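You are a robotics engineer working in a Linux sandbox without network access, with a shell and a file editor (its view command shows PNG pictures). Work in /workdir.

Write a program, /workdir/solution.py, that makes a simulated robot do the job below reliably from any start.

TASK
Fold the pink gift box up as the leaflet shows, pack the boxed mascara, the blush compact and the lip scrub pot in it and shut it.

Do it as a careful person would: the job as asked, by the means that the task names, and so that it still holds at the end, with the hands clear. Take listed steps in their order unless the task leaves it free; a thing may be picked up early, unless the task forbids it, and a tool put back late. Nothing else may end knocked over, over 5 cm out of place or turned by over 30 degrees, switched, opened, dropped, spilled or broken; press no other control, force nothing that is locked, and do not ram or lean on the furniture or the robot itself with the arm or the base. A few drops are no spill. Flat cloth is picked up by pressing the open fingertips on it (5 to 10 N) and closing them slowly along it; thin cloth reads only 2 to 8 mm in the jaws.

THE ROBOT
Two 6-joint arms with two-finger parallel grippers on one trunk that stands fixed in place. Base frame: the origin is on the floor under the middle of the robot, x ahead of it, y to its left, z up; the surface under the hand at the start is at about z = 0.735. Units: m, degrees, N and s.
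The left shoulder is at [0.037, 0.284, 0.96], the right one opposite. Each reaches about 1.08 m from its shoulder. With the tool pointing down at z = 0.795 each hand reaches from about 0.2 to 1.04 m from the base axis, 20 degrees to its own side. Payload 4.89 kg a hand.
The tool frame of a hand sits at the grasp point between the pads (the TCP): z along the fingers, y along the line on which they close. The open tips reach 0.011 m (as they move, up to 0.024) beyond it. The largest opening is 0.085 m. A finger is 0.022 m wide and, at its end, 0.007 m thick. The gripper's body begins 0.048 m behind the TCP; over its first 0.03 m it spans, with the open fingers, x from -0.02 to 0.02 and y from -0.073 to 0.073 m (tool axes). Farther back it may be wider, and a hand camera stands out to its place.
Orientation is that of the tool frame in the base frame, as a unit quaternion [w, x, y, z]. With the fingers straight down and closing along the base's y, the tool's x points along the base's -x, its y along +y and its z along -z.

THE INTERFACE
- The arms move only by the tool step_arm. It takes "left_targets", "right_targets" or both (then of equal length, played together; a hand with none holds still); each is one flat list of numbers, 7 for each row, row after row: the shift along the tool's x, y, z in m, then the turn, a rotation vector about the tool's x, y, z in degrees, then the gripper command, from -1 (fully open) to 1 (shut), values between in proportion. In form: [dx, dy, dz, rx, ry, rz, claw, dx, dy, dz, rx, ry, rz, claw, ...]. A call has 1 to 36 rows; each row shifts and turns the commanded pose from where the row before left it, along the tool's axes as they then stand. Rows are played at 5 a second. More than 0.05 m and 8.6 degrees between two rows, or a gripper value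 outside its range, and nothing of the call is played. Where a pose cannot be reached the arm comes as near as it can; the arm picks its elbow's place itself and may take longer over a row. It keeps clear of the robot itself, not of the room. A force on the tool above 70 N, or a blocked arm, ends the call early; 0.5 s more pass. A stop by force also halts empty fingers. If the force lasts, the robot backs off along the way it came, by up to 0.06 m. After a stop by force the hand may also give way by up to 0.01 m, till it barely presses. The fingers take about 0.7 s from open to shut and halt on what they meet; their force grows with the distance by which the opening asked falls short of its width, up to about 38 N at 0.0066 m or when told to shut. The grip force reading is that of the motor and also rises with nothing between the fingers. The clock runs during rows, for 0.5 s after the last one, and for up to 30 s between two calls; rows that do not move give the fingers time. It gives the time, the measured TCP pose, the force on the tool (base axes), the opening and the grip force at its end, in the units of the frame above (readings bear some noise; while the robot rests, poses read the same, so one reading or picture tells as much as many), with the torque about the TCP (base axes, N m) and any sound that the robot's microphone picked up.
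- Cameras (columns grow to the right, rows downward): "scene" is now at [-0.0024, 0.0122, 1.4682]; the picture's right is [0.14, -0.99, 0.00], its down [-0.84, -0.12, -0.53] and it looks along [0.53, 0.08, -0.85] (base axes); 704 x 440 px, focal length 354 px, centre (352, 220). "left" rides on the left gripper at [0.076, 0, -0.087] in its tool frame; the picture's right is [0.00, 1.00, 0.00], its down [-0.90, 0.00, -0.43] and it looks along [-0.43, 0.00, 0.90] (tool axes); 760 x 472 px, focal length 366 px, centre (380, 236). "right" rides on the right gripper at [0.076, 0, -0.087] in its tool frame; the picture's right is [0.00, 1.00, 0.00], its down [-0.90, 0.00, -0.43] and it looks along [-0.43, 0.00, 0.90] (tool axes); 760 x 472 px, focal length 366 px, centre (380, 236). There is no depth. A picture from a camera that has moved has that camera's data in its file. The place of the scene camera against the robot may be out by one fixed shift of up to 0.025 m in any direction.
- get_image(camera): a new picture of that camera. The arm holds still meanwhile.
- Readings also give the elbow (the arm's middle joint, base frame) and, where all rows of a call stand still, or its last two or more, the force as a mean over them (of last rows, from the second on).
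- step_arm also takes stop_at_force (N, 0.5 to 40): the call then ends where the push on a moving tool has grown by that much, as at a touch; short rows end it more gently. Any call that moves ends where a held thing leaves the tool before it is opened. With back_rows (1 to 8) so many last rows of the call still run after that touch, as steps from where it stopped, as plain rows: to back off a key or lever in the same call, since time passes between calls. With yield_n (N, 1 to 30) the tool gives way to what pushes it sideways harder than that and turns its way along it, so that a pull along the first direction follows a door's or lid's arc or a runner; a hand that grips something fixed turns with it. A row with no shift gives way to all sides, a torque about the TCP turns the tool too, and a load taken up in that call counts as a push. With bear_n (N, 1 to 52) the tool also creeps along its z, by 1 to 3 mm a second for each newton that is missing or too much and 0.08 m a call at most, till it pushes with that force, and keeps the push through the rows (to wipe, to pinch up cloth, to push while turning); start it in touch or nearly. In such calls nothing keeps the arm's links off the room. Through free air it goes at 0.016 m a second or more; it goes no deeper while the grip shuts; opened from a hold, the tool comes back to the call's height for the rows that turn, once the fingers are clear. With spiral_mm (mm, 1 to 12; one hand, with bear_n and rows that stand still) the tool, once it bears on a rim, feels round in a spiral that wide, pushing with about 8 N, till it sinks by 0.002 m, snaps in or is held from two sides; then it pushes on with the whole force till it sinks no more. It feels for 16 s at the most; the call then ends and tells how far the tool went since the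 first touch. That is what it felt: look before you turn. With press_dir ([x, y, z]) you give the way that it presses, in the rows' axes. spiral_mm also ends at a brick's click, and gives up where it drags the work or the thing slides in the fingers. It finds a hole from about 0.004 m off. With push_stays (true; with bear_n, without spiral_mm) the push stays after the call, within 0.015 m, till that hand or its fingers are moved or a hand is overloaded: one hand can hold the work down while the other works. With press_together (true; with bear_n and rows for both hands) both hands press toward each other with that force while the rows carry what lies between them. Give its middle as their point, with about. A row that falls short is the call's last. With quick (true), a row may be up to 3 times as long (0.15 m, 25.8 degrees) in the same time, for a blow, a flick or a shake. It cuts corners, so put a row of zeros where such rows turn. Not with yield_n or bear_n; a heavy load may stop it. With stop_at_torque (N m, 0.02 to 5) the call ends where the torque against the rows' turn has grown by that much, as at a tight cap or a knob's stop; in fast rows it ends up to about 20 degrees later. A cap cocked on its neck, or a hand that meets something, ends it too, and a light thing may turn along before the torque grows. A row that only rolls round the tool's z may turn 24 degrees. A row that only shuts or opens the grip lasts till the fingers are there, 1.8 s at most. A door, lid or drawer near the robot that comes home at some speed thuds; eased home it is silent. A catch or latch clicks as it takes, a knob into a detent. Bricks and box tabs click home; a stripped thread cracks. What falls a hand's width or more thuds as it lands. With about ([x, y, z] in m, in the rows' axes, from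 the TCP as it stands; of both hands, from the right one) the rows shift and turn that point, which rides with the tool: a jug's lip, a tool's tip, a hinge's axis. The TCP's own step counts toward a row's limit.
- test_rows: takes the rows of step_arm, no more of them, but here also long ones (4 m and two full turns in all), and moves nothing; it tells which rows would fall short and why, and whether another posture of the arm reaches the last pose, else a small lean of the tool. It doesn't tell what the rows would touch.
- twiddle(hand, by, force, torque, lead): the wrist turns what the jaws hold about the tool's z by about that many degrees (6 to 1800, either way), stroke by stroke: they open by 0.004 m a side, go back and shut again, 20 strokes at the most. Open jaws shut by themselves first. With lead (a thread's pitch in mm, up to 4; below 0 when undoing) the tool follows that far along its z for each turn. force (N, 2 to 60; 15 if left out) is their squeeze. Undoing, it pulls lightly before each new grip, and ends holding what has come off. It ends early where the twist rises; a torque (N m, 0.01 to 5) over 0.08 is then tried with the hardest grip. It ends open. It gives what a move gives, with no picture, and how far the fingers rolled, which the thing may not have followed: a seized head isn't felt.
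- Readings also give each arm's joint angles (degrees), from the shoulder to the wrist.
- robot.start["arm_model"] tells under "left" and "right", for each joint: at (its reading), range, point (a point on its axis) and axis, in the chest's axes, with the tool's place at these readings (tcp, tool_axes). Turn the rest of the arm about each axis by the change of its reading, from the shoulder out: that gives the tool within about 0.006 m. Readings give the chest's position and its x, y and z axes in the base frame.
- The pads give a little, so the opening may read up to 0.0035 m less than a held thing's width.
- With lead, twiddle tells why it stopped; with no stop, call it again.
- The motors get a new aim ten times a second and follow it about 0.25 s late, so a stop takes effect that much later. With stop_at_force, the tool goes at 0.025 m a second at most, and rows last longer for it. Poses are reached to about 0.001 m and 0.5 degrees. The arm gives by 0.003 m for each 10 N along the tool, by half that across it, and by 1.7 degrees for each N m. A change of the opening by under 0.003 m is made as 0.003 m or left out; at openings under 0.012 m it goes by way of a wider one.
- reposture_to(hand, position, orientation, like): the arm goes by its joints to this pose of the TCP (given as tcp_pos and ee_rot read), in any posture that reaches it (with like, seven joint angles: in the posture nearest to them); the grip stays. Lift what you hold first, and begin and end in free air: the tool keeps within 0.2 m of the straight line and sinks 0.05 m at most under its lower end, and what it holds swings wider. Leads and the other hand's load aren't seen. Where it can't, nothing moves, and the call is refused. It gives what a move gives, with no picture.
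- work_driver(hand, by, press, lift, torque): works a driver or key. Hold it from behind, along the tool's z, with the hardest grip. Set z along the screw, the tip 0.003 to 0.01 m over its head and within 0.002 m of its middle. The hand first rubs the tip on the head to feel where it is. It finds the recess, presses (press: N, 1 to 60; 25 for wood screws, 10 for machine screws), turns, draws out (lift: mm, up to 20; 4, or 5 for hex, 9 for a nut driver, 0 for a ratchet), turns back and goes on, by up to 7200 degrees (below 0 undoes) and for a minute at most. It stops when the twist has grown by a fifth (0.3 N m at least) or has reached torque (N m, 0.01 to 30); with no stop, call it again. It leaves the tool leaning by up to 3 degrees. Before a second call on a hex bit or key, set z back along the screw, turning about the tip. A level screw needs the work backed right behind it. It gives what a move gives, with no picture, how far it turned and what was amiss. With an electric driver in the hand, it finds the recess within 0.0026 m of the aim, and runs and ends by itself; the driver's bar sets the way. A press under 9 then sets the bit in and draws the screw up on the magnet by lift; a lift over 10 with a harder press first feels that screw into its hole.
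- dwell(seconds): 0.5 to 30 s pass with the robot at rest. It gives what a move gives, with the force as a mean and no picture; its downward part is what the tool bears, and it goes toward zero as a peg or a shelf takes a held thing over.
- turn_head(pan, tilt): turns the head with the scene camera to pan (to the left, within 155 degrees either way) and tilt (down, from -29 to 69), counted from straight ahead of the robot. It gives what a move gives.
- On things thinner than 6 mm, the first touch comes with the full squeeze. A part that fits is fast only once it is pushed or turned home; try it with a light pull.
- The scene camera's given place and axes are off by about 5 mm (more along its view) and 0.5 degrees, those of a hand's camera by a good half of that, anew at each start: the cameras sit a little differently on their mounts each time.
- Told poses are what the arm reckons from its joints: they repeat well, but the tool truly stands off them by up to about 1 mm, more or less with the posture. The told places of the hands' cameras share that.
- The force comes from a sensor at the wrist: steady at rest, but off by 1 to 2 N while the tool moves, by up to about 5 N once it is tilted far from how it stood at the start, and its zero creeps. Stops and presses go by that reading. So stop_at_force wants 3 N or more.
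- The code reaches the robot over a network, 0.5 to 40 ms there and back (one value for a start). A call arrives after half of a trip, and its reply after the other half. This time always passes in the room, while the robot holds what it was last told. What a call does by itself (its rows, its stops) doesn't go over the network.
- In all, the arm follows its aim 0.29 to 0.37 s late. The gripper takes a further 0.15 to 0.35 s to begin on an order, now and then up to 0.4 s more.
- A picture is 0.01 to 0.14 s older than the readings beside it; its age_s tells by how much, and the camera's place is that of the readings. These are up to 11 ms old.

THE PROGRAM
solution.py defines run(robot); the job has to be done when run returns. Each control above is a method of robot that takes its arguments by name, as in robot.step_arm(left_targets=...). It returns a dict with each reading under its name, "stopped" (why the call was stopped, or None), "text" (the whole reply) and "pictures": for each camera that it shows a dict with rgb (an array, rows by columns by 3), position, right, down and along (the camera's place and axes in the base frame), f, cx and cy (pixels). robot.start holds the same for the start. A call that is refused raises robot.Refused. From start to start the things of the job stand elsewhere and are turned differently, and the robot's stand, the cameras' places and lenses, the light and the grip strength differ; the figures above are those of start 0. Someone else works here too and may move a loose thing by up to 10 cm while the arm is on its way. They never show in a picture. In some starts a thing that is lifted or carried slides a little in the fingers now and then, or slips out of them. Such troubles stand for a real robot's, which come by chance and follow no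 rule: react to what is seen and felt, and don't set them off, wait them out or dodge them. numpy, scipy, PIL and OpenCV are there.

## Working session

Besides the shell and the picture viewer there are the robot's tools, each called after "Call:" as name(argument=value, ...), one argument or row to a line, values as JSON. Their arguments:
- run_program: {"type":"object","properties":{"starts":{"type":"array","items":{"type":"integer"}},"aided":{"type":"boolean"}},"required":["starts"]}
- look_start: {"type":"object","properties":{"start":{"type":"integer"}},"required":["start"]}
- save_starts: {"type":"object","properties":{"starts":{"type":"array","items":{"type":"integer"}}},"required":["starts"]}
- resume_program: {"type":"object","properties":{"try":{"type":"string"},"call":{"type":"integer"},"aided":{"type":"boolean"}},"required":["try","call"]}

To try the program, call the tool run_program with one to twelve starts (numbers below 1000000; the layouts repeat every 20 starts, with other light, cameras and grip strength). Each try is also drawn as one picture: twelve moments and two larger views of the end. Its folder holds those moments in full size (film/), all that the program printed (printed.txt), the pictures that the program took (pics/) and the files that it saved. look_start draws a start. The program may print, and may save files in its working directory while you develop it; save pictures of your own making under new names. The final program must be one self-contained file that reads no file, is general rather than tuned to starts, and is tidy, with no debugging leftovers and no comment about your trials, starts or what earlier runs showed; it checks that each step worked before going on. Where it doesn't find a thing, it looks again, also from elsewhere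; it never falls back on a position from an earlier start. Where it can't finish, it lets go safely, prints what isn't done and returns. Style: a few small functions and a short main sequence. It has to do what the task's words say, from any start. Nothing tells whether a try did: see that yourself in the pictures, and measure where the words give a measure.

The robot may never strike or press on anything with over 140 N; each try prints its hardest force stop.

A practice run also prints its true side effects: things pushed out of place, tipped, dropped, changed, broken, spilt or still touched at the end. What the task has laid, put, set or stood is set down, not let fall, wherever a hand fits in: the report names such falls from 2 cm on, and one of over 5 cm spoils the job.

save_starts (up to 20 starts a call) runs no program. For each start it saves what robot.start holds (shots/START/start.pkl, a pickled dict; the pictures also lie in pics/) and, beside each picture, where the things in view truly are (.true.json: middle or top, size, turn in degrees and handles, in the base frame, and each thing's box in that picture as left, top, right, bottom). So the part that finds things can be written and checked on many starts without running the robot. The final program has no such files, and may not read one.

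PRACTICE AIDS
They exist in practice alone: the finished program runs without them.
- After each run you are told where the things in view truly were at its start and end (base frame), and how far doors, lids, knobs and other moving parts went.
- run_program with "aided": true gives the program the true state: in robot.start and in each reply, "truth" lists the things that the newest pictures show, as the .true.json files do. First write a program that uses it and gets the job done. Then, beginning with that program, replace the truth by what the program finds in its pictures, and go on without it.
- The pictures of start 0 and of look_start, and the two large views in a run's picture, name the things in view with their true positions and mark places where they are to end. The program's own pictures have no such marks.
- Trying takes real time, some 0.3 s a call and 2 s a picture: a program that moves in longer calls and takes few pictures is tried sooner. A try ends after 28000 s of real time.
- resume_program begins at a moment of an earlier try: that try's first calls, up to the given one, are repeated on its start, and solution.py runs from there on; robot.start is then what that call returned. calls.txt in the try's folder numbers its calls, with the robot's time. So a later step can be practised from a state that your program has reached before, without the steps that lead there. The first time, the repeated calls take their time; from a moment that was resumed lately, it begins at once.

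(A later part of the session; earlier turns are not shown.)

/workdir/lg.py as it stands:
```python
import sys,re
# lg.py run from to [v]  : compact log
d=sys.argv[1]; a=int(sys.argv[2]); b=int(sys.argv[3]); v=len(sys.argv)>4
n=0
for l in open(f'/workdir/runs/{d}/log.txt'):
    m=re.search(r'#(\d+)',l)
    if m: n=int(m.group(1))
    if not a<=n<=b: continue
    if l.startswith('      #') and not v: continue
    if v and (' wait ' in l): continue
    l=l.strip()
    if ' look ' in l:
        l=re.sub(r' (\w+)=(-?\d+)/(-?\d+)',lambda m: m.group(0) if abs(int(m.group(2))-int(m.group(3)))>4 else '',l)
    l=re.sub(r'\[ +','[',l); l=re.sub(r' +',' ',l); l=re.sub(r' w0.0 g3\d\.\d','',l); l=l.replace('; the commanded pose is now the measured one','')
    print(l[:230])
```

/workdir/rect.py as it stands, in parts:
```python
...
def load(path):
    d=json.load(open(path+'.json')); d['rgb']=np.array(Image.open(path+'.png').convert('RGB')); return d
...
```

Call:
run_program(
  starts=[9,8,1,2,4,5,6,10],
  aided=true,
)

```text
start 9: the program ran to its end; ended at 173 s after 98 calls; force stops 0; side effects: none; picture: runs/063_start9/film.png
truly, at the start (base frame, m): pink gift box middle [0.463, 0.259, 0.736], turned 151.0 degrees; boxed mascara middle [0.401, -0.282, 0.749], turned 169.0 degrees; pink gift box inside top [0.462, 0.258, 0.738], turned 151.0 degrees; blush compact middle [0.433, -0.212, 0.748], turned 152.0 degrees; lip scrub pot middle [0.428, -0.134, 0.749], turned 173.0 degrees; pink gift box left side middle [0.557, 0.206, 0.736], turned to -0.0 degrees (shut 90.0, open 0.0); pink gift box left back ear middle [0.512, 0.127, 0.736], turned to 0.0 degrees (shut 90.0, open 0.0); gift box leaflet middle [0.726, 0.099, 0.868], turned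 -91.0 degrees; pink gift box back wall middle [0.418, 0.18, 0.736], turned to -0.0 degrees (shut 90.0, open 0.0); pink gift box left front ear middle [0.603, 0.286, 0.736], turned to -0.0 degrees (shut 90.0, open 0.0); spares tray middle [0.422, -0.207, 0.743], turned 164.0 degrees; pink gift box left lid wing middle [0.459, 0.054, 0.736], turned to 0.0 degrees (shut 90.0, open 0.0); pink gift box front wall middle [0.507, 0.339, 0.736], turned to -0.0 degrees (shut 90.0, open 0.0); pink gift box lid middle [0.375, 0.105, 0.736], turned to -0.0 degrees (shut 90.0, open 0.0); pink gift box wall top middle [0.521, 0.363, 0.736], turned to -0.0 degrees (shut 90.0, open 0.0); pink gift box inner wall middle [0.535, 0.387, 0.736], turned to -0.0 degrees (shut 90.0, open 0.0)
truly, at the end (base frame, m): pink gift box middle [0.465, 0.406, 0.737], turned 126.0 degrees; boxed mascara middle [0.401, -0.282, 0.749], turned 169.0 degrees; pink gift box inside top [0.464, 0.405, 0.738], turned 126.0 degrees; blush compact middle [0.433, -0.212, 0.748], turned 152.0 degrees; pink gift box back wall middle [0.391, 0.353, 0.737], turned to -0.0 degrees (shut 90.0, open 0.0); pink gift box left side middle [0.528, 0.318, 0.737], turned to 0.0 degrees (shut 90.0, open 0.0); pink gift box left back ear middle [0.454, 0.265, 0.737], turned to 0.0 degrees (shut 90.0, open 0.0); pink gift box right side middle [0.402, 0.495, 0.737], turned to -0.0 degrees (shut 90.0, open 0.0); pink gift box right back ear middle [0.328, 0.442, 0.737], turned to 0.0 degrees (shut 90.0, open 0.0); pink gift box front wall middle [0.539, 0.459, 0.737], turned to 0.0 degrees (shut 90.0, open 0.0); pink gift box lid middle [0.321, 0.303, 0.737], turned to 0.0 degrees (shut 90.0, open 0.0); pink gift box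 wall top middle [0.562, 0.475, 0.737], turned to 0.0 degrees (shut 90.0, open 0.0); pink gift box left lid wing middle [0.375, 0.222, 0.737], turned to 0.0 degrees (shut 90.0, open 0.0); pink gift box left front ear middle [0.603, 0.372, 0.737], turned to 0.0 degrees (shut 90.0, open 0.0); pink gift box right lid wing middle [0.262, 0.381, 0.737], turned to 0.0 degrees (shut 90.0, open 0.0); pink gift box right front ear middle [0.477, 0.548, 0.737], turned to 0.0 degrees (shut 90.0, open 0.0)
truly, parts that move: pink gift box left side turns from 90 (shut) to 0 (open) degrees: -0 at the start, -0 to -0 on the way, 0 at the end; pink gift box left back ear turns from 90 (shut) to 0 (open) degrees: 0 at the start, 0 to 0 on the way, 0 at the end; pink gift box back wall turns from 90 (shut) to 0 (open) degrees: -0 at the start, -0 to -0 on the way, -0 at the end; pink gift box left front ear turns from 90 (shut) to 0 (open) degrees: -0 at the start, -0 to -0 on the way, 0 at the end; pink gift box left lid wing turns from 90 (shut) to 0 (open) degrees: 0 at the start, 0 to 0 on the way, 0 at the end; pink gift box front wall turns from 90 (shut) to 0 (open) degrees: -0 at the start, -0 to -0 on the way, 0 at the end; pink gift box lid turns from 90 (shut) to 0 (open) degrees: -0 at the start, -0 to -0 on the way, 0 at the end; pink gift box wall top turns from 90 (shut) to 0 (open) degrees: -0 at the start, -0 to -0 on the way, 0 at the end
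FAILED in 1 OutOfReach('a pose is out of reach')

start 8: the program ran to its end; ended at 1033 s after 573 calls; force stops 0; side effects: none; picture: runs/063_start8/film.png
truly, at the start (base frame, m): pink gift box middle [0.478, 0.229, 0.736], turned -29.0 degrees; boxed mascara middle [0.546, -0.075, 0.749], turned 17.0 degrees; pink gift box inside top [0.478, 0.23, 0.738], turned -29.0 degrees; blush compact middle [0.549, -0.152, 0.748], turned 0.0 degrees; lip scrub pot middle [0.59, -0.219, 0.749], turned 21.0 degrees; gift box leaflet middle [0.8, 0.155, 0.868], turned -90.0 degrees; pink gift box right back ear middle [0.616, 0.256, 0.736], turned to 0.0 degrees (shut 90.0, open 0.0); pink gift box right lid wing middle [0.65, 0.34, 0.736], turned to 0.0 degrees (shut 90.0, open 0.0); spares tray middle [0.561, -0.151, 0.743], turned 12.0 degrees; pink gift box right side middle [0.573, 0.177, 0.736], turned to -0.0 degrees (shut 90.0, open 0.0); pink gift box lid middle [0.563, 0.384, 0.736], turned to -0.0 degrees (shut 90.0, open 0.0); pink gift box back wall middle [0.521, 0.309, 0.736], turned to -0.0 degrees (shut 90.0, open 0.0); pink gift box lid flap middle [0.602, 0.456, 0.736], turned to 0.0 degrees (shut 90.0, open 0.0); pink gift box right front ear middle [0.528, 0.096, 0.736], turned to -0.0 degrees (shut 90.0, open 0.0); pink gift box left lid wing middle [0.478, 0.434, 0.736], turned to 0.0 degrees (shut 90.0, open 0.0); pink gift box front wall middle [0.434, 0.149, 0.736], turned to -0.0 degrees (shut 90.0, open 0.0)
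truly, at the end (base frame, m): pink gift box middle [0.483, 0.224, 0.736], turned -3.0 degrees; boxed mascara middle [0.482, 0.262, 0.748], turned -2.0 degrees; pink gift box inside top [0.483, 0.225, 0.738], turned -3.0 degrees; pink gift box lid middle [0.483, 0.231, 0.786], turned to 91.9 degrees (shut 90.0, open 0.0); pink gift box left back ear middle [0.43, 0.29, 0.761], turned to 89.4 degrees (shut 90.0, open 0.0); pink gift box left lid wing middle [0.407, 0.231, 0.768], turned to 98.6 degrees (shut 90.0, open 0.0); pink gift box back wall middle [0.486, 0.291, 0.761], turned to 87.4 degrees (shut 90.0, open 0.0); pink gift box left side middle [0.399, 0.227, 0.761], turned to 90.0 degrees (shut 90.0, open 0.0); pink gift box wall top middle [0.48, 0.16, 0.785], turned to 93.8 degrees (shut 90.0, open 0.0); pink gift box right back ear middle [0.543, 0.284, 0.761], turned to 89.4 degrees (shut 90.0, open 0.0); pink gift box lid flap middle [0.481, 0.168, 0.767], turned to 87.6 degrees (shut 90.0, open 0.0); pink gift box right lid wing middle [0.56, 0.224, 0.768], turned to 99.2 degrees (shut 90.0, open 0.0); pink gift box left front ear middle [0.425, 0.163, 0.761], turned to 89.6 degrees (shut 90.0, open 0.0); pink gift box inner wall middle [0.48, 0.164, 0.761], turned to 85.4 degrees (shut 90.0, open 0.0); pink gift box front wall middle [0.48, 0.157, 0.761], turned to 89.4 degrees (shut 90.0, open 0.0); pink gift box right side middle [0.567, 0.22, 0.761], turned to 89.7 degrees (shut 90.0, open 0.0)
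truly, parts that move: pink gift box right back ear turns from 90 (shut) to 0 (open) degrees: 0 at the start, -28.9 to 150.7 on the way, 89.4 at the end; pink gift box right lid wing turns from 90 (shut) to 0 (open) degrees: 0 at the start, 0 to 166.8 on the way, 99.2 at the end; pink gift box right side turns from 90 (shut) to 0 (open) degrees: -0 at the start, -0 to 147 on the way, 89.7 at the end; pink gift box lid turns from 90 (shut) to 0 (open) degrees: -0 at the start, -0.9 to 92.7 on the way, 91.9 at the end; pink gift box back wall turns from 90 (shut) to 0 (open) degrees: -0 at the start, -0 to 90.5 on the way, 87.4 at the end; pink gift box lid flap turns from 90 (shut) to 0 (open) degrees: 0 at the start, -3.1 to 140 on the way, 87.6 at the end; pink gift box right front ear turns from 90 (shut) to 0 (open) degrees: -0 at the start, -28.9 to 151.7 on the way, 89.6 at the end; pink gift box left lid wing turns from 90 (shut) to 0 (open) degrees: 0 at the start, 0 to 165.9 on the way, 98.6 at the end

start 1: the program ran to its end; ended at 1100 s after 614 calls; force stops 0; side effects: none; picture: runs/063_start1/film.png
truly, at the start (base frame, m): pink gift box middle [0.518, 0.07, 0.736], turned 4.0 degrees; boxed mascara middle [0.63, -0.332, 0.749], turned -130.0 degrees; pink gift box inside top [0.518, 0.072, 0.738], turned 4.0 degrees; blush compact middle [0.585, -0.27, 0.748], turned -147.0 degrees; lip scrub pot middle [0.514, -0.235, 0.749], turned -126.0 degrees; pink gift box right side middle [0.626, 0.078, 0.736], turned to -0.0 degrees (shut 90.0, open 0.0); pink gift box front wall middle [0.525, -0.021, 0.736], turned to -0.0 degrees (shut 90.0, open 0.0); gift box leaflet middle [0.777, 0.146, 0.868], turned -86.0 degrees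; pink gift box right front ear middle [0.633, -0.014, 0.736], turned to -0.0 degrees (shut 90.0, open 0.0); pink gift box wall top middle [0.527, -0.049, 0.736], turned to -0.0 degrees (shut 90.0, open 0.0); pink gift box back wall middle [0.511, 0.161, 0.736], turned to -0.0 degrees (shut 90.0, open 0.0); pink gift box right back ear middle [0.619, 0.168, 0.736], turned to 0.0 degrees (shut 90.0, open 0.0); pink gift box inner wall middle [0.529, -0.076, 0.736], turned to -0.0 degrees (shut 90.0, open 0.0); pink gift box left side middle [0.409, 0.062, 0.736], turned to -0.0 degrees (shut 90.0, open 0.0); spares tray middle [0.575, -0.277, 0.743], turned -135.0 degrees; pink gift box left front ear middle [0.416, -0.03, 0.736], turned to -0.0 degrees (shut 90.0, open 0.0)
truly, at the end (base frame, m): pink gift box middle [0.492, 0.083, 0.736], turned 0.0 degrees; pink gift box inside top [0.492, 0.085, 0.738], turned 0.0 degrees; pink gift box lid middle [0.492, 0.09, 0.786], turned to 92.1 degrees (shut 90.0, open 0.0); pink gift box left back ear middle [0.436, 0.146, 0.76], turned to 89.5 degrees (shut 90.0, open 0.0); pink gift box left lid wing middle [0.416, 0.087, 0.768], turned to 98.8 degrees (shut 90.0, open 0.0); pink gift box back wall middle [0.492, 0.151, 0.761], turned to 87.4 degrees (shut 90.0, open 0.0); pink gift box left side middle [0.409, 0.083, 0.761], turned to 91.4 degrees (shut 90.0, open 0.0); pink gift box wall top middle [0.493, 0.02, 0.786], turned to 90.4 degrees (shut 90.0, open 0.0); pink gift box right back ear middle [0.548, 0.147, 0.761], turned to 89.4 degrees (shut 90.0, open 0.0); pink gift box lid flap middle [0.493, 0.028, 0.766], turned to 87.5 degrees (shut 90.0, open 0.0); pink gift box right lid wing middle [0.569, 0.088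, 0.768], turned to 98.6 degrees (shut 90.0, open 0.0); pink gift box left front ear middle [0.439, 0.019, 0.76], turned to 89.6 degrees (shut 90.0, open 0.0); pink gift box inner wall middle [0.493, 0.024, 0.761], turned to 88.8 degrees (shut 90.0, open 0.0); pink gift box front wall middle [0.493, 0.016, 0.761], turned to 89.4 degrees (shut 90.0, open 0.0); pink gift box right side middle [0.577, 0.084, 0.761], turned to 89.5 degrees (shut 90.0, open 0.0); pink gift box right front ear middle [0.548, 0.02, 0.761], turned to 89.6 degrees (shut 90.0, open 0.0)
truly, parts that move: pink gift box right side turns from 90 (shut) to 0 (open) degrees: -0 at the start, -0 to 148 on the way, 89.5 at the end; pink gift box front wall turns from 90 (shut) to 0 (open) degrees: -0 at the start, -0 to 90.6 on the way, 89.4 at the end; pink gift box right front ear turns from 90 (shut) to 0 (open) degrees: -0 at the start, -33.4 to 150.7 on the way, 89.6 at the end; pink gift box wall top turns from 90 (shut) to 0 (open) degrees: -0 at the start, -0 to 97.9 on the way, 90.4 at the end; pink gift box back wall turns from 90 (shut) to 0 (open) degrees: -0 at the start, -0 to 90.5 on the way, 87.4 at the end; pink gift box right back ear turns from 90 (shut) to 0 (open) degrees: 0 at the start, -33.3 to 153.1 on the way, 89.4 at the end; pink gift box inner wall turns from 90 (shut) to 0 (open) degrees: -0 at the start, -0 to 103.5 on the way, 88.8 at the end; pink gift box left side turns from 90 (shut) to 0 (open) degrees: -0 at the start, -0 to 157.5 on the way, 91.4 at the end

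start 2: the program ran to its end; ended at 484 s after 326 calls; force stops 0; side effects: none; picture: runs/063_start2/film.png
truly, at the start (base frame, m): pink gift box middle [0.513, 0.132, 0.736], turned -1.0 degrees; boxed mascara middle [0.381, -0.121, 0.749], turned 78.0 degrees; pink gift box inside top [0.513, 0.133, 0.738], turned -1.0 degrees; blush compact middle [0.451, -0.155, 0.748], turned 61.0 degrees; lip scrub pot middle [0.529, -0.151, 0.749], turned 82.0 degrees; gift box leaflet middle [0.825, 0.151, 0.868], turned -75.0 degrees; pink gift box right side middle [0.622, 0.129, 0.736], turned to -0.0 degrees (shut 90.0, open 0.0); pink gift box right back ear middle [0.623, 0.22, 0.736], turned to 0.0 degrees (shut 90.0, open 0.0); pink gift box right front ear middle [0.62, 0.037, 0.736], turned to -0.0 degrees (shut 90.0, open 0.0); pink gift box right lid wing middle [0.614, 0.31, 0.736], turned to 0.0 degrees (shut 90.0, open 0.0); pink gift box back wall middle [0.515, 0.223, 0.736], turned to -0.0 degrees (shut 90.0, open 0.0); pink gift box front wall middle [0.511, 0.04, 0.736], turned to -0.0 degrees (shut 90.0, open 0.0); pink gift box lid middle [0.517, 0.309, 0.736], turned to -0.0 degrees (shut 90.0, open 0.0); spares tray middle [0.456, -0.144, 0.743], turned 73.0 degrees; pink gift box wall top middle [0.511, 0.012, 0.736], turned to -0.0 degrees (shut 90.0, open 0.0); pink gift box inner wall middle [0.51, -0.015, 0.736], turned to 0.0 degrees (shut 90.0, open 0.0)
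truly, at the end (base frame, m): pink gift box middle [0.522, 0.139, 0.737], turned -4.0 degrees; boxed mascara middle [0.381, -0.121, 0.749], turned 78.0 degrees; pink gift box inside top [0.522, 0.141, 0.738], turned -4.0 degrees; blush compact middle [0.451, -0.155, 0.748], turned 61.0 degrees; lip scrub pot middle [0.529, -0.151, 0.749], turned 82.0 degrees; pink gift box left side middle [0.439, 0.145, 0.761], turned to 91.8 degrees (shut 90.0, open 0.0); pink gift box right side middle [0.608, 0.133, 0.761], turned to 84.7 degrees (shut 90.0, open 0.0); pink gift box back wall middle [0.528, 0.23, 0.737], turned to 0.0 degrees (shut 90.0, open 0.0); pink gift box right back ear middle [0.618, 0.223, 0.761], turned to -7.9 degrees (shut 90.0, open 0.0); pink gift box left back ear middle [0.43, 0.232, 0.761], turned to -32.8 degrees (shut 90.0, open 0.0); pink gift box front wall middle [0.516, 0.048, 0.737], turned to 0.0 degrees (shut 90.0, open 0.0); pink gift box wall top middle [0.514, 0.02, 0.737], turned to -0.0 degrees (shut 90.0, open 0.0); pink gift box right front ear middle [0.606, 0.041, 0.761], turned to -7.9 degrees (shut 90.0, open 0.0); pink gift box inner wall middle [0.512, -0.007, 0.737], turned to -0.0 degrees (shut 90.0, open 0.0); pink gift box left front ear middle [0.417, 0.059, 0.761], turned to -32.8 degrees (shut 90.0, open 0.0); pink gift box lid middle [0.534, 0.316, 0.737], turned to -0.0 degrees (shut 90.0, open 0.0)
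truly, parts that move: pink gift box right side turns from 90 (shut) to 0 (open) degrees: -0 at the start, -0 to 143.6 on the way, 84.7 at the end; pink gift box right back ear turns from 90 (shut) to 0 (open) degrees: 0 at the start, -20.6 to 0 on the way, -7.9 at the end; pink gift box right front ear turns from 90 (shut) to 0 (open) degrees: -0 at the start, -20.6 to -0 on the way, -7.9 at the end; pink gift box right lid wing turns from 90 (shut) to 0 (open) degrees: 0 at the start, 0 to 0 on the way, 0 at the end; pink gift box back wall turns from 90 (shut) to 0 (open) degrees: -0 at the start, -0 to 0.1 on the way, 0 at the end; pink gift box front wall turns from 90 (shut) to 0 (open) degrees: -0 at the start, -0 to -0 on the way, 0 at the end; pink gift box lid turns from 90 (shut) to 0 (open) degrees: -0 at the start, -0.1 to -0 on the way, -0 at the end; pink gift box wall top turns from 90 (shut) to 0 (open) degrees: -0 at the start, -0 to -0 on the way, -0 at the end
folding the right side: lifting the right side did not work
folding the right side: lifting the right side did not work
folding the right side: lifting the right side did not work
FAILED in 2 Trouble('folding the right side did not work')

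start 4: the program ran to its end; ended at 407 s after 290 calls; force stops 0; side effects: none; picture: runs/063_start4/film.png
truly, at the start (base frame, m): pink gift box middle [0.496, 0.27, 0.736], turned 0.0 degrees; boxed mascara middle [0.467, -0.092, 0.749], turned -24.0 degrees; pink gift box inside top [0.496, 0.272, 0.738], turned 0.0 degrees; blush compact middle [0.42, -0.153, 0.748], turned -41.0 degrees; lip scrub pot middle [0.407, -0.231, 0.749], turned -20.0 degrees; pink gift box back wall middle [0.496, 0.361, 0.736], turned to -0.0 degrees (shut 90.0, open 0.0); pink gift box right back ear middle [0.604, 0.361, 0.736], turned to 0.0 degrees (shut 90.0, open 0.0); pink gift box lid middle [0.496, 0.447, 0.736], turned to -0.0 degrees (shut 90.0, open 0.0); pink gift box right side middle [0.604, 0.27, 0.736], turned to -0.0 degrees (shut 90.0, open 0.0); pink gift box left back ear middle [0.387, 0.361, 0.736], turned to 0.0 degrees (shut 90.0, open 0.0); pink gift box left side middle [0.387, 0.27, 0.736], turned to -0.0 degrees (shut 90.0, open 0.0); pink gift box right lid wing middle [0.594, 0.45, 0.736], turned to 0.0 degrees (shut 90.0, open 0.0); pink gift box front wall middle [0.496, 0.179, 0.736], turned to -0.0 degrees (shut 90.0, open 0.0); pink gift box left lid wing middle [0.398, 0.45, 0.736], turned to 0.0 degrees (shut 90.0, open 0.0); pink gift box right front ear middle [0.604, 0.178, 0.736], turned to -0.0 degrees (shut 90.0, open 0.0); pink gift box wall top middle [0.496, 0.151, 0.736], turned to -0.0 degrees (shut 90.0, open 0.0)
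truly, at the end (base frame, m): pink gift box middle [0.5, 0.271, 0.737], turned 1.0 degrees; boxed mascara middle [0.467, -0.092, 0.749], turned -24.0 degrees; pink gift box inside top [0.5, 0.273, 0.738], turned 1.0 degrees; blush compact middle [0.42, -0.153, 0.748], turned -41.0 degrees; lip scrub pot middle [0.407, -0.231, 0.749], turned -20.0 degrees; pink gift box left side middle [0.414, 0.269, 0.761], turned to 85.6 degrees (shut 90.0, open 0.0); pink gift box back wall middle [0.498, 0.362, 0.737], turned to -0.0 degrees (shut 90.0, open 0.0); pink gift box left back ear middle [0.407, 0.359, 0.761], turned to -10.7 degrees (shut 90.0, open 0.0); pink gift box front wall middle [0.502, 0.18, 0.737], turned to 0.0 degrees (shut 90.0, open 0.0); pink gift box wall top middle [0.503, 0.152, 0.737], turned to -0.0 degrees (shut 90.0, open 0.0); pink gift box left front ear middle [0.411, 0.177, 0.761], turned to -10.7 degrees (shut 90.0, open 0.0); pink gift box inner wall middle [0.504, 0.124, 0.737], turned to -0.0 degrees (shut 90.0, open 0.0); pink gift box right side middle [0.609, 0.274, 0.737], turned to 0.0 degrees (shut 90.0, open 0.0); pink gift box right back ear middle [0.606, 0.364, 0.737], turned to 0.0 degrees (shut 90.0, open 0.0); pink gift box right front ear middle [0.611, 0.181, 0.737], turned to 0.0 degrees (shut 90.0, open 0.0); pink gift box lid middle [0.496, 0.448, 0.736], turned to 0.0 degrees (shut 90.0, open 0.0)
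truly, parts that move: pink gift box back wall turns from 90 (shut) to 0 (open) degrees: -0 at the start, -0 to -0 on the way, -0 at the end; pink gift box right back ear turns from 90 (shut) to 0 (open) degrees: 0 at the start, 0 to 0.1 on the way, 0 at the end; pink gift box lid turns from 90 (shut) to 0 (open) degrees: -0 at the start, -0.1 to -0 on the way, 0 at the end; pink gift box right side turns from 90 (shut) to 0 (open) degrees: -0 at the start, -0 to -0 on the way, 0 at the end; pink gift box left back ear turns from 90 (shut) to 0 (open) degrees: 0 at the start, -25.2 to 0 on the way, -10.7 at the end; pink gift box left side turns from 90 (shut) to 0 (open) degrees: -0 at the start, -0 to 145.2 on the way, 85.6 at the end; pink gift box right lid wing turns from 90 (shut) to 0 (open) degrees: 0 at the start, 0 to 0 on the way, 0 at the end; pink gift box front wall turns from 90 (shut) to 0 (open) degrees: -0 at the start, -0 to -0 on the way, 0 at the end
folding the left side: lifting the left side did not work
folding the left side: lifting the left side did not work
folding the left side: lifting the left side did not work
FAILED in 2 Trouble('folding the left side did not work')

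start 5: the program ran to its end; ended at 1075 s after 606 calls; force stops 0; side effects: none; picture: runs/063_start5/film.png
truly, at the start (base frame, m): pink gift box middle [0.477, 0.245, 0.736], turned 11.0 degrees; boxed mascara middle [0.583, -0.146, 0.749], turned -67.0 degrees; pink gift box inside top [0.476, 0.246, 0.738], turned 11.0 degrees; blush compact middle [0.507, -0.158, 0.748], turned -84.0 degrees; lip scrub pot middle [0.444, -0.205, 0.749], turned -63.0 degrees; pink gift box right side middle [0.583, 0.266, 0.736], turned to -0.0 degrees (shut 90.0, open 0.0); pink gift box right back ear middle [0.566, 0.355, 0.736], turned to 0.0 degrees (shut 90.0, open 0.0); pink gift box right front ear middle [0.601, 0.175, 0.736], turned to -0.0 degrees (shut 90.0, open 0.0); gift box leaflet middle [0.791, 0.2, 0.868], turned -98.0 degrees; pink gift box back wall middle [0.459, 0.334, 0.736], turned to -0.0 degrees (shut 90.0, open 0.0); pink gift box front wall middle [0.494, 0.155, 0.736], turned to -0.0 degrees (shut 90.0, open 0.0); pink gift box wall top middle [0.5, 0.128, 0.736], turned to -0.0 degrees (shut 90.0, open 0.0); pink gift box right lid wing middle [0.538, 0.44, 0.736], turned to 0.0 degrees (shut 90.0, open 0.0); pink gift box inner wall middle [0.505, 0.101, 0.736], turned to 0.0 degrees (shut 90.0, open 0.0); pink gift box lid middle [0.442, 0.419, 0.736], turned to -0.0 degrees (shut 90.0, open 0.0); pink gift box left side middle [0.37, 0.224, 0.736], turned to -0.0 degrees (shut 90.0, open 0.0)
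truly, at the end (base frame, m): pink gift box middle [0.493, 0.202, 0.736], turned 0.0 degrees; pink gift box inside top [0.493, 0.204, 0.738], turned 0.0 degrees; pink gift box lid middle [0.493, 0.209, 0.785], turned to 92.9 degrees (shut 90.0, open 0.0); pink gift box left back ear middle [0.436, 0.265, 0.761], turned to 89.5 degrees (shut 90.0, open 0.0); pink gift box left lid wing middle [0.416, 0.206, 0.767], turned to 98.1 degrees (shut 90.0, open 0.0); pink gift box back wall middle [0.493, 0.27, 0.761], turned to 87.5 degrees (shut 90.0, open 0.0); pink gift box left side middle [0.409, 0.201, 0.761], turned to 90.7 degrees (shut 90.0, open 0.0); pink gift box wall top middle [0.494, 0.138, 0.785], turned to 93.9 degrees (shut 90.0, open 0.0); pink gift box right back ear middle [0.549, 0.266, 0.761], turned to 89.4 degrees (shut 90.0, open 0.0); pink gift box lid flap middle [0.494, 0.147, 0.765], turned to 86.7 degrees (shut 90.0, open 0.0); pink gift box left front ear middle [0.439, 0.138, 0.761], turned to 89.6 degrees (shut 90.0, open 0.0); pink gift box right lid wing middle [0.57, 0.207, 0.767], turned to 96.9 degrees (shut 90.0, open 0.0); pink gift box inner wall middle [0.494, 0.142, 0.761], turned to 85.2 degrees (shut 90.0, open 0.0); pink gift box front wall middle [0.494, 0.135, 0.761], turned to 89.4 degrees (shut 90.0, open 0.0); pink gift box right side middle [0.577, 0.203, 0.761], turned to 89.7 degrees (shut 90.0, open 0.0); pink gift box right front ear middle [0.548, 0.139, 0.761], turned to 89.6 degrees (shut 90.0, open 0.0)
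truly, parts that move: pink gift box right side turns from 90 (shut) to 0 (open) degrees: -0 at the start, -0 to 146.6 on the way, 89.7 at the end; pink gift box right back ear turns from 90 (shut) to 0 (open) degrees: 0 at the start, -27.9 to 150.8 on the way, 89.4 at the end; pink gift box right front ear turns from 90 (shut) to 0 (open) degrees: -0 at the start, -27.9 to 152.9 on the way, 89.6 at the end; pink gift box back wall turns from 90 (shut) to 0 (open) degrees: -0 at the start, -0 to 90.5 on the way, 87.5 at the end; pink gift box front wall turns from 90 (shut) to 0 (open) degrees: -0 at the start, -0 to 90.6 on the way, 89.4 at the end; pink gift box wall top turns from 90 (shut) to 0 (open) degrees: -0 at the start, -0 to 98 on the way, 93.9 at the end; pink gift box right lid wing turns from 90 (shut) to 0 (open) degrees: 0 at the start, 0 to 163.2 on the way, 96.9 at the end; pink gift box inner wall turns from 90 (shut) to 0 (open) degrees: 0 at the start, 0 to 109.9 on the way, 85.2 at the end
packing the boxed mascara: stopped in row 5 (right hand): the held thing left the tool; the commanded pose is now the measured one

start 6: the program ran to its end; ended at 1060 s after 574 calls; force stops 3, the hardest at 84 N; side effects: gift lid is still touched; picture: runs/063_start6/film.png
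truly, at the start (base frame, m): pink gift box middle [0.394, 0.101, 0.736], turned -9.0 degrees; boxed mascara middle [0.302, -0.2, 0.749], turned 16.0 degrees; pink gift box inside top [0.394, 0.103, 0.738], turned -9.0 degrees; blush compact middle [0.305, -0.277, 0.748], turned -1.0 degrees; lip scrub pot middle [0.345, -0.345, 0.749], turned 20.0 degrees; gift box leaflet middle [0.706, 0.096, 0.868], turned -93.0 degrees; pink gift box right side middle [0.501, 0.084, 0.736], turned to -0.0 degrees (shut 90.0, open 0.0); pink gift box right back ear middle [0.515, 0.174, 0.736], turned to 0.0 degrees (shut 90.0, open 0.0); pink gift box right front ear middle [0.487, -0.007, 0.736], turned to -0.0 degrees (shut 90.0, open 0.0); pink gift box right lid wing middle [0.518, 0.264, 0.736], turned to 0.0 degrees (shut 90.0, open 0.0); pink gift box back wall middle [0.408, 0.191, 0.736], turned to -0.0 degrees (shut 90.0, open 0.0); folded shorts middle [0.394, -0.745, 0.759], turned -89.0 degrees; folded shorts middle [0.387, -0.748, 0.743], turned -91.0 degrees; pink gift box front wall middle [0.38, 0.011, 0.736], turned to -0.0 degrees (shut 90.0, open 0.0); pink gift box wall top middle [0.375, -0.017, 0.736], turned to -0.0 degrees (shut 90.0, open 0.0); pink gift box lid middle [0.421, 0.276, 0.736], turned to -0.0 degrees (shut 90.0, open 0.0)
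truly, at the end (base frame, m): pink gift box middle [0.403, 0.073, 0.736], turned 1.0 degrees; boxed mascara middle [0.403, 0.109, 0.748], turned 1.0 degrees; pink gift box inside top [0.403, 0.074, 0.738], turned 1.0 degrees; blush compact middle [0.376, 0.059, 0.748], turned 75.0 degrees; lip scrub pot middle [0.444, 0.062, 0.749], turned 5.0 degrees; pink gift box lid flap middle [0.403, 0.073, 0.872], turned to 85.1 degrees (shut 90.0, open 0.0); pink gift box lid middle [0.402, 0.126, 0.831], turned to 60.6 degrees (shut 90.0, open 0.0); pink gift box wall top middle [0.403, 0.009, 0.785], turned to 93.1 degrees (shut 90.0, open 0.0); pink gift box right lid wing middle [0.479, 0.11, 0.823], turned to 97.7 degrees (shut 90.0, open 0.0); pink gift box left lid wing middle [0.325, 0.108, 0.823], turned to 98.6 degrees (shut 90.0, open 0.0); pink gift box front wall middle [0.403, 0.006, 0.761], turned to 89.4 degrees (shut 90.0, open 0.0); pink gift box inner wall middle [0.403, 0.013, 0.761], turned to 86.0 degrees (shut 90.0, open 0.0); pink gift box left front ear middle [0.349, 0.009, 0.76], turned to 89.6 degrees (shut 90.0, open 0.0); pink gift box right front ear middle [0.457, 0.01, 0.76], turned to 89.6 degrees (shut 90.0, open 0.0); pink gift box back wall middle [0.402, 0.15, 0.759], turned to 64.0 degrees (shut 90.0, open 0.0); pink gift box left side middle [0.319, 0.072, 0.761], turned to 91.6 degrees (shut 90.0, open 0.0)
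truly, parts that move: pink gift box right side turns from 90 (shut) to 0 (open) degrees: -0 at the start, -0 to 147.2 on the way, 91.6 at the end; pink gift box right back ear turns from 90 (shut) to 0 (open) degrees: 0 at the start, -29.5 to 150.8 on the way, 92.5 at the end; pink gift box right front ear turns from 90 (shut) to 0 (open) degrees: -0 at the start, -29.6 to 152.4 on the way, 89.6 at the end; pink gift box right lid wing turns from 90 (shut) to 0 (open) degrees: 0 at the start, 0 to 164 on the way, 97.7 at the end; pink gift box back wall turns from 90 (shut) to 0 (open) degrees: -0 at the start, -0 to 90.5 on the way, 64 at the end; pink gift box front wall turns from 90 (shut) to 0 (open) degrees: -0 at the start, -0 to 90.5 on the way, 89.4 at the end; pink gift box wall top turns from 90 (shut) to 0 (open) degrees: -0 at the start, -0 to 97.8 on the way, 93.1 at the end; pink gift box lid turns from 90 (shut) to 0 (open) degrees: -0 at the start, -1.5 to 92.6 on the way, 60.6 at the end
shutting the lid: stopped in row 34 (left hand): the force on the tool passed its limit at 84 N (the readings are from after the stop); the commanded pose is now the measured one
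shutting the lid: stopped in row 33 (left hand): the force on the tool passed its limit at 82 N (the readings are from after the stop); the commanded pose is now the measured one
shutting the lid: stopped in row 34 (left hand): the force on the tool passed its limit at 84 N (the readings are from after the stop); the commanded pose is now the measured one
FAILED in 9 Trouble('shutting the lid did not work')

start 10: the program ran to its end; ended at 1030 s after 571 calls; force stops 0; side effects: none; picture: runs/063_start10/film.png
truly, at the start (base frame, m): pink gift box middle [0.476, 0.203, 0.736], turned 20.0 degrees; boxed mascara middle [0.41, -0.176, 0.749], turned 130.0 degrees; pink gift box inside top [0.476, 0.205, 0.738], turned 20.0 degrees; blush compact middle [0.479, -0.142, 0.748], turned 113.0 degrees; lip scrub pot middle [0.525, -0.078, 0.749], turned 134.0 degrees; pink gift box right back ear middle [0.547, 0.326, 0.736], turned to 0.0 degrees (shut 90.0, open 0.0); pink gift box right side middle [0.578, 0.24, 0.736], turned to -0.0 degrees (shut 90.0, open 0.0); pink gift box back wall middle [0.445, 0.289, 0.736], turned to -0.0 degrees (shut 90.0, open 0.0); gift box leaflet middle [0.75, 0.297, 0.868], turned -76.0 degrees; pink gift box right lid wing middle [0.506, 0.406, 0.736], turned to 0.0 degrees (shut 90.0, open 0.0); pink gift box right front ear middle [0.61, 0.154, 0.736], turned to -0.0 degrees (shut 90.0, open 0.0); pink gift box lid middle [0.416, 0.37, 0.736], turned to -0.0 degrees (shut 90.0, open 0.0); pink gift box front wall middle [0.507, 0.117, 0.736], turned to -0.0 degrees (shut 90.0, open 0.0); pink gift box wall top middle [0.517, 0.091, 0.736], turned to -0.0 degrees (shut 90.0, open 0.0); pink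 gift box left back ear middle [0.343, 0.251, 0.736], turned to 0.0 degrees (shut 90.0, open 0.0); pink gift box left side middle [0.374, 0.166, 0.736], turned to -0.0 degrees (shut 90.0, open 0.0)
truly, at the end (base frame, m): pink gift box middle [0.453, 0.204, 0.736], turned 1.0 degrees; pink gift box inside top [0.452, 0.206, 0.738], turned 1.0 degrees; lip scrub pot middle [0.492, 0.196, 0.749], turned 120.0 degrees; pink gift box lid middle [0.452, 0.211, 0.787], turned to 91.2 degrees (shut 90.0, open 0.0); pink gift box left lid wing middle [0.376, 0.206, 0.769], turned to 99.1 degrees (shut 90.0, open 0.0); pink gift box left back ear middle [0.395, 0.266, 0.761], turned to 89.4 degrees (shut 90.0, open 0.0); pink gift box back wall middle [0.451, 0.272, 0.761], turned to 87.3 degrees (shut 90.0, open 0.0); pink gift box left side middle [0.369, 0.202, 0.761], turned to 89.9 degrees (shut 90.0, open 0.0); pink gift box wall top middle [0.454, 0.141, 0.785], turned to 94.0 degrees (shut 90.0, open 0.0); pink gift box lid flap middle [0.454, 0.149, 0.769], turned to 88.3 degrees (shut 90.0, open 0.0); pink gift box right back ear middle [0.508, 0.269, 0.761], turned to 89.4 degrees (shut 90.0, open 0.0); pink gift box left front ear middle [0.399, 0.14, 0.761], turned to 89.6 degrees (shut 90.0, open 0.0); pink gift box right lid wing middle [0.529, 0.21, 0.769], turned to 99.7 degrees (shut 90.0, open 0.0); pink gift box inner wall middle [0.454, 0.145, 0.761], turned to 85.2 degrees (shut 90.0, open 0.0); pink gift box front wall middle [0.454, 0.137, 0.761], turned to 89.4 degrees (shut 90.0, open 0.0); pink gift box right side middle [0.537, 0.206, 0.761], turned to 89.7 degrees (shut 90.0, open 0.0)
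truly, parts that move: pink gift box right back ear turns from 90 (shut) to 0 (open) degrees: 0 at the start, -27.9 to 152.4 on the way, 89.4 at the end; pink gift box right side turns from 90 (shut) to 0 (open) degrees: -0 at the start, -0 to 146.7 on the way, 89.7 at the end; pink gift box back wall turns from 90 (shut) to 0 (open) degrees: -0 at the start, -0 to 90.5 on the way, 87.3 at the end; pink gift box right lid wing turns from 90 (shut) to 0 (open) degrees: 0 at the start, 0 to 167.6 on the way, 99.7 at the end; pink gift box right front ear turns from 90 (shut) to 0 (open) degrees: -0 at the start, -27.9 to 151 on the way, 89.6 at the end; pink gift box lid turns from 90 (shut) to 0 (open) degrees: -0 at the start, -0.9 to 93.8 on the way, 91.2 at the end; pink gift box front wall turns from 90 (shut) to 0 (open) degrees: -0 at the start, -0 to 90.6 on the way, 89.4 at the end; pink gift box wall top turns from 90 (shut) to 0 (open) degrees: -0 at the start, -0 to 98.1 on the way, 94 at the end
```

```bash
cd /workdir
python lg.py 063_start9 64 100 | cut -c1-200 | tail -16; python lg.py 063_start2 95 135 | cut -c1-150 | grep "side" | head -5; python lg.py 063_start6 500 600 | cut -c1-200 | grep -v item | head -14; for s in 8 1 5 10; do grep "back wall,lid" runs/063_start$s/log.txt | cut -c1-260 | sed 's/LBE=[^ ]*//;s/RBE=[^ ]*//'; done
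```

```text
hand.move(box, place)
~~~~~~~~~^^^^^^^^^^^^
File "solution.py", line 1286, in g
try: return f(h, *a, **k)
~^^^^^^^^^^^^
File "solution.py", line 515, in move
return self.play(rows, **options)
~~~~~~~~~^^^^^^^^^^^^^^^^^
File "solution.py", line 498, in play
if self.take(self.robot.step_arm(**targets, **options)):
~~~~~~~~~^^^^^^^^^^^^^^^^^^^^^^^^^^^^^^^^^^^^^^^^^^^
File "solution.py", line 508, in take
raise OutOfReach("a pose is out of reach")
<run_path>.OutOfReach: a pose is out of reach
every row is in reach
== end #98 173s real 248s err(-2.1,7.6,-0.5)
#105 155s look r left side (0.525,0.141,-0.6) a=0.97/288 err(0.7,1.5,0.1)
#118 186s look r left side (0.525,0.140,-0.6) a=0.96/330 err(1.0,1.5,0.1)
#135 209s look r right side (0.523,0.141,-1.1) a=0.95/318 err(0.8,1.7,0.1)
== 9 shutting the lid #515 927s real 1452s
#518 934s look r (0.399,0.106,-0.1) a=0.92/189 err(0.4,1.0,-0.0) LW=92 LID=4 RW=95
#544 991s look r back wall,lid (0.400,0.107,-0.3) a=0.85/179 err(1.0,1.0,-0.3) LW=104/97
#547 1003s look r (0.400,0.107,-0.1) a=0.90/182 err(0.9,1.0,-0.1) BW=51 LBE=86 RBE=90
#552 ! stopped in row 34 (left hand): the force on the tool passed its limit at 84 N (the readings are from after the stop); the commanded pose is now the me
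#557 1022s look r (0.400,0.098,-0.1) a=0.71/187 err(0.4,1.2,-0.1) BW=48/65 LBE=87 LID=54/60
#562 ! stopped in row 33 (left hand): the force on the tool passed its limit at 82 N (the readings are from after the stop); the commanded pose is now the me
#567 1042s look r (0.402,0.086,-0.0) a=0.71/191 err(0.6,1.1,-0.0) BW=46/64 LBE=90 LID=53/61
#572 ! stopped in row 34 (left hand): the force on the tool passed its limit at 84 N (the readings are from after the stop); the commanded pose is now the me
Traceback (most recent call last):
File "solution.py", line 1310, in run
try: STEPS[k][1](job)
~~~~~~~~~~~^^^^^
File "solution.py", line 1206, in shut
 #573 1033s look r back wall,lid (0.485,0.236,-2.8) a=0.80/230 err(1.4,12.3,-0.1) BW=98/87 FL=88/88  LW=95/99 LID=121/92  RW=95/99
 #614 1100s look r back wall,lid (0.493,0.085,0.4) a=0.76/156 err(1.0,1.8,0.4) BW=89/87 FL=88/88  LW=95/99 LID=101/92  RW=95/99
 #606 1075s look r back wall,lid (0.494,0.205,0.5) a=0.67/157 err(1.2,2.6,0.3) BW=87/88 FL=88/87  LW=95/98 LID=90/93  RW=95/97
 #571 1030s look r back wall,lid (0.453,0.216,1.5) a=0.89/231 err(0.9,12.0,0.2) BW=98/87 FL=88/88  LW=95/99 LID=121/91  RW=95/100
```

```bash
cd /workdir; python lg.py 063_start6 518 552 v | cut -c1-150 | grep -v "look r (" ; echo; python lg.py 063_start2 136 160 | cut -c1-170 | head -5;  python lg.py 063_start9 64 98 v | cut -c1-170 | grep -v "move\|press\|File\|\^" | head -8;  python lg.py 063_start9 96 98 v | cut -c1-170 | head -4
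```

```text
#519 r move [0.2 -66.4 61.5] F[1.2 -0.1 0.2] w0.0 g19.5
#520 r press [-0.1 -65.5 51.8] F[-3.9 -1.7 23.2] w0.0 g14.1
#521 l move [-0.3 269.3 219.9] F[1.7 -1.5 0.6] w0.0 g17.1
#522 l move [0.1 199.5 84.2] F[1.1 -1.5 0.3] w0.0 g17.5
#523 l move [-0.1 -9.7 115.9] F[1.5 -0.8 1.2] w0.0 g14.0 LID=50
#524 l move [0.3 -14.7 109.4] F[0.8 -0.2 0.9] w0.0 g17.0 LID=54
#525 l move [-0.1 -15.6 108.6] F[0.2 -1. 2.8] w0.0 g17.4 FL=87
#526 l move [0.7 -21.7 95.4] F[0.5 -0.6 2.8] w0.0 g17.3 BW=90 LID=64 FL=102
#527 l move [0.6 -25.6 88. ] F[1.4 -0.2 1.5] w0.0 g17.1 LID=69 FL=106
#528 l move [0.7 -27.8 82. ] F[1. -1.2 2.1] w0.0 g17.1 LID=73
#529 l move [0.4 -29.6 76. ] F[-0.1 -0.4 2.4] w0.0 g17.1 LID=77
#530 l move [0.4 -30.9 71.5] F[-0.2 0.4 3. ] w0.0 g17.4 LID=80 FL=109
#531 r move [0.6 -66.4 52.2] F[1.5 -1.9 5.1] w0.0 g14.7 FL=103
#532 r move [-0. -79.1 32.6] F[0.7 -1.6 -0.8] w0.0 g18.9 LID=81 FL=96
#533 l press [0.7 -30.8 56.3] F[0.9 -1.8 1.3] w0.0 g16.9 LID=90 FL=90
#534 l press [0.9 -41.3 49.8] F[1.6 2.1 6.5] w0.0 g17.3 LID=93 FL=88
#536 l move [0.3 -43.7 58.7] F[1.4 -1.7 0.1] w0.0 g17.3 LID=91
#537 r move [-0.6 -109.2 62.8] F[0.7 0. -1.1] w0.0 g19.7
#538 l move [1.2 -2.7 119.1] F[1.4 -1.1 0.3] w0.0 g17.0 BW=80 LID=60 FL=85
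#539 l move [0.3 -2.3 159.9] F[1.2 -1.6 -0.3] w0.0 g17.2 LID=56
#540 l move [30.3 321.3 240. ] F[-0.2 -0.5 0. ] w0.0 g17.1
#541 r move [-0.8 -109.3 198.3] F[0.6 -0.6 -1.3] w0.0 g19.4
#542 r move [-40.9 50.8 197.5] F[0.3 -0.7 -0.3] w0.0 g19.6 BW=51
#544 991s look r back wall,lid (0.400,0.107,-0.3) a=0.85/179 err(1.0,1.0,-0.3) LW=104/97
#545 r move [0.5 -66.1 130.2] F[0.8 -0.7 -0.3] w0.0 g19.2
#548 r move [0.3 -66.2 62. ] F[0.1 -0.4 0. ] w0.0 g19.5
#549 r press [0.3 -65.4 51.9] F[-4.5 -4.7 24.9] w0.0 g13.9
#550 l move [-0.3 270.5 220.1] F[1.5 -1. 0.2] w0.0 g17.6
#551 l move [-0.5 200.3 84.8] F[1.2 -1.7 0.4] w0.0 g17.2
#552 ! stopped in row 34 (left hand): the force on the tool passed its limit at 84 N (the readings are from after the stop); the commanded pose is now
#552 l move [2.2 10.9 145.4] F[1.3 3.1 6.4] w0.0 g17.1 RS=92 LID=61 RW=101 LW=101

#138 212s look r (0.523,0.140,-1.1) a=0.95/319 err(0.6,1.5,0.1)
#148 240s look r right side (0.522,0.139,-2.3) a=0.75/317 err(0.5,0.7,0.1) RBE=-30/-8 RFE=-30/-8 RS=-35/85
#151 243s look r (0.522,0.139,-2.4) a=0.75/318 err(0.7,1.2,0.0) RBE=-30/-8 RFE=-30/-8 RS=-32/85
#64 109s look r (0.441,0.321,151.9) a=0.98/328 err(0.5,2.1,-0.1)
#66 slide [0.441 0.321 151.935] -> [0.441 0.321 125.935] tests 4 [[0.11, -0.1], [-0.1, 0.17]]
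#82 141s look r (0.442,0.322,125.2) a=0.98/282 err(-0.4,1.8,-0.1)
#84 slide [0.442 0.322 125.178] -> [0.46 0.4 125.178] tests 6 [[0.11, -0.1], [-0.1, 0.17]]
#98 > right hand out of reach, approached as far as the arm can: row 12 (row 12: joint 3 at its end (1 is at the shoulder); short by 0.006 m and 2.0 degrees)
line 789, in turn_blank
job.look(job.right, Stop(vec(0, 0.03, 0.24), job.box.axes.T @ UPRIGHT))
try: _look(job, hand, stop, *unsure)
#96 l move [117.6 -102.6 160.2] F[-0.9 1.3 0.1] w0.0 g20.9
#97 l move [278.7 -160.1 240.8] F[-0.5 0.3 -0.1] w0.0 g21.5
#98 > right hand out of reach, approached as far as the arm can: row 12 (row 12: joint 3 at its end (1 is at the shoulder); short by 0.006 m and 2.0 degrees)
#98 r move [-2.4 32.7 236.3] F[0.4 -0.1 0.2] w0.0 g19.0
```

```bash
cd /workdir
for r in 063_start6 063_start8 063_start1 063_start5 063_start10 059_start16 059_start0; do echo -n "$r: "; grep "^      #" runs/$r/log.txt | grep -o " FL=[-0-9]*" | tr -d '\n' | sed 's/ FL=/ /g' | cut -c1-150; echo; done; grep -n "resume\|^ *51[0-9]\|^ *53[0-9]" runs/063_start6/calls.txt | sed -n '14,20p' | cut -c1-100; python -c "
import pickle; s=pickle.load(open('/workdir/runs/063_start6/states.pkl','rb')); print({k:v['n'] for k,v in s.items()})"
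```

```text
063_start6:  11 24 37 50 21 32 -3 38 41 16 126 141 84 128 142 85 79 84 87 102 106 109 103 96 90 88 85

063_start8:  11 24 38 52 22 31 -3 38 40 15 127 139 83 78 84 88 96 102 107 109 112 109 97 94 91 88

063_start1:  12 24 37 51 22 32 -2 39 41 16 124 139 82 79 84 83 89 97 102 100 96 92 90 88

063_start5:  12 24 38 51 22 32 -2 39 41 16 124 137 81 79 84 81 87 102 107 110 108 97 92 88

063_start10:  11 24 38 50 22 32 -3 39 41 16 126 140 84 79 84 86 88 102 107 110 106 96 86 88

059_start16:  12 24 37 51 22 31 -2 38 41 16 125 140 83 79 84 93 100 104 101 96 90 88 95 92 89 95 94 89 95 93 87

059_start0:  11 24 37 50 22 32 -3 39 41 16 126 139 83 79 84 86 97 104 107 109 112 96 90 88 84 88 84 88 85 88

533:533 965.2 s step_arm
534:534 968.2 s step_arm
535:535 976.7 s dwell
536:536 980.0 s step_arm
537:537 981.0 s step_arm
538:538 983.2 s step_arm
539:539 984.2 s step_arm
{0: 0, 1: 46, 2: 65, 3: 134, 4: 188, 5: 268, 6: 321, 7: 418, 8: 449, 9: 515}
```

```bash
cd /workdir
for r in 063_start2 063_start4 063_start6 063_start1 063_start5 059_start16 059_start17; do echo "$r: "; awk '/^== 2/,/^== 3/' runs/$r/log.txt | grep -B1 -E "r wait .* (LS|RS)=1|r wait.*F\[.* [0-9]{2}\.[0-9]?\]" | grep -E "move" | sed -E 's/ +/ /g; s/ w0.0 g[0-9.]+//; s/ [LR]BE=[-0-9]+//' | cut -c1-90 | head -2; done
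```

```text
063_start2: 
 #112 r move [-64.9 -30.5 21.3] F[-13.4 0.5 18. ] LS=147 LFE=-27
 #142 r move [ 64.8 -30.5 22.2] F[ 2.4 0.4 14.6] RS=142 RFE=-14
063_start4: 
 #94 r move [-62.8 -31.9 20.9] F[-6.9 -1.9 16.2] LS=142 LFE=-16
063_start6: 
 #98 r move [-63.5 -30.1 21.1] F[-11.2 -0.6 19.4] LS=147 LFE=-27
 #128 r move [ 64.9 -30.7 22.7] F[ 5.6 -2. 16.3] RS=144 RFE=-19
063_start1: 
 #97 r move [-63.2 -30.1 21.4] F[-12.6 -1.9 19.3] LS=148 LFE=-29
 #152 r move [ 64.8 -30.8 23.3] F[ 7.3 0.3 15.7] RS=144 RFE=-21
063_start5: 
 #96 r move [-64.1 -29.5 21.6] F[-11.3 -4. 15.4] LS=146 LFE=-25
 #127 r move [ 65.6 -30.7 22.4] F[ 7. -2. 15.3] RS=143 RFE=-18
059_start16: 
 #117 r move [-63.4 -29.8 22.1] F[-11.5 -1.7 17.2] LS=145 LFE=-23
 #172 r move [ 65.9 -30.2 23.3] F[ 6.7 -2.9 16.6] RS=145 RFE=-21
059_start17: 
 #117 r move [-62.7 -29.9 21.7] F[-9.1 -2.6 17.6] LS=145 LFE=-23
 #172 r move [ 65.5 -30.4 22.9] F[ 7.4 -3.7 16.1] RS=144 RFE=-21
```

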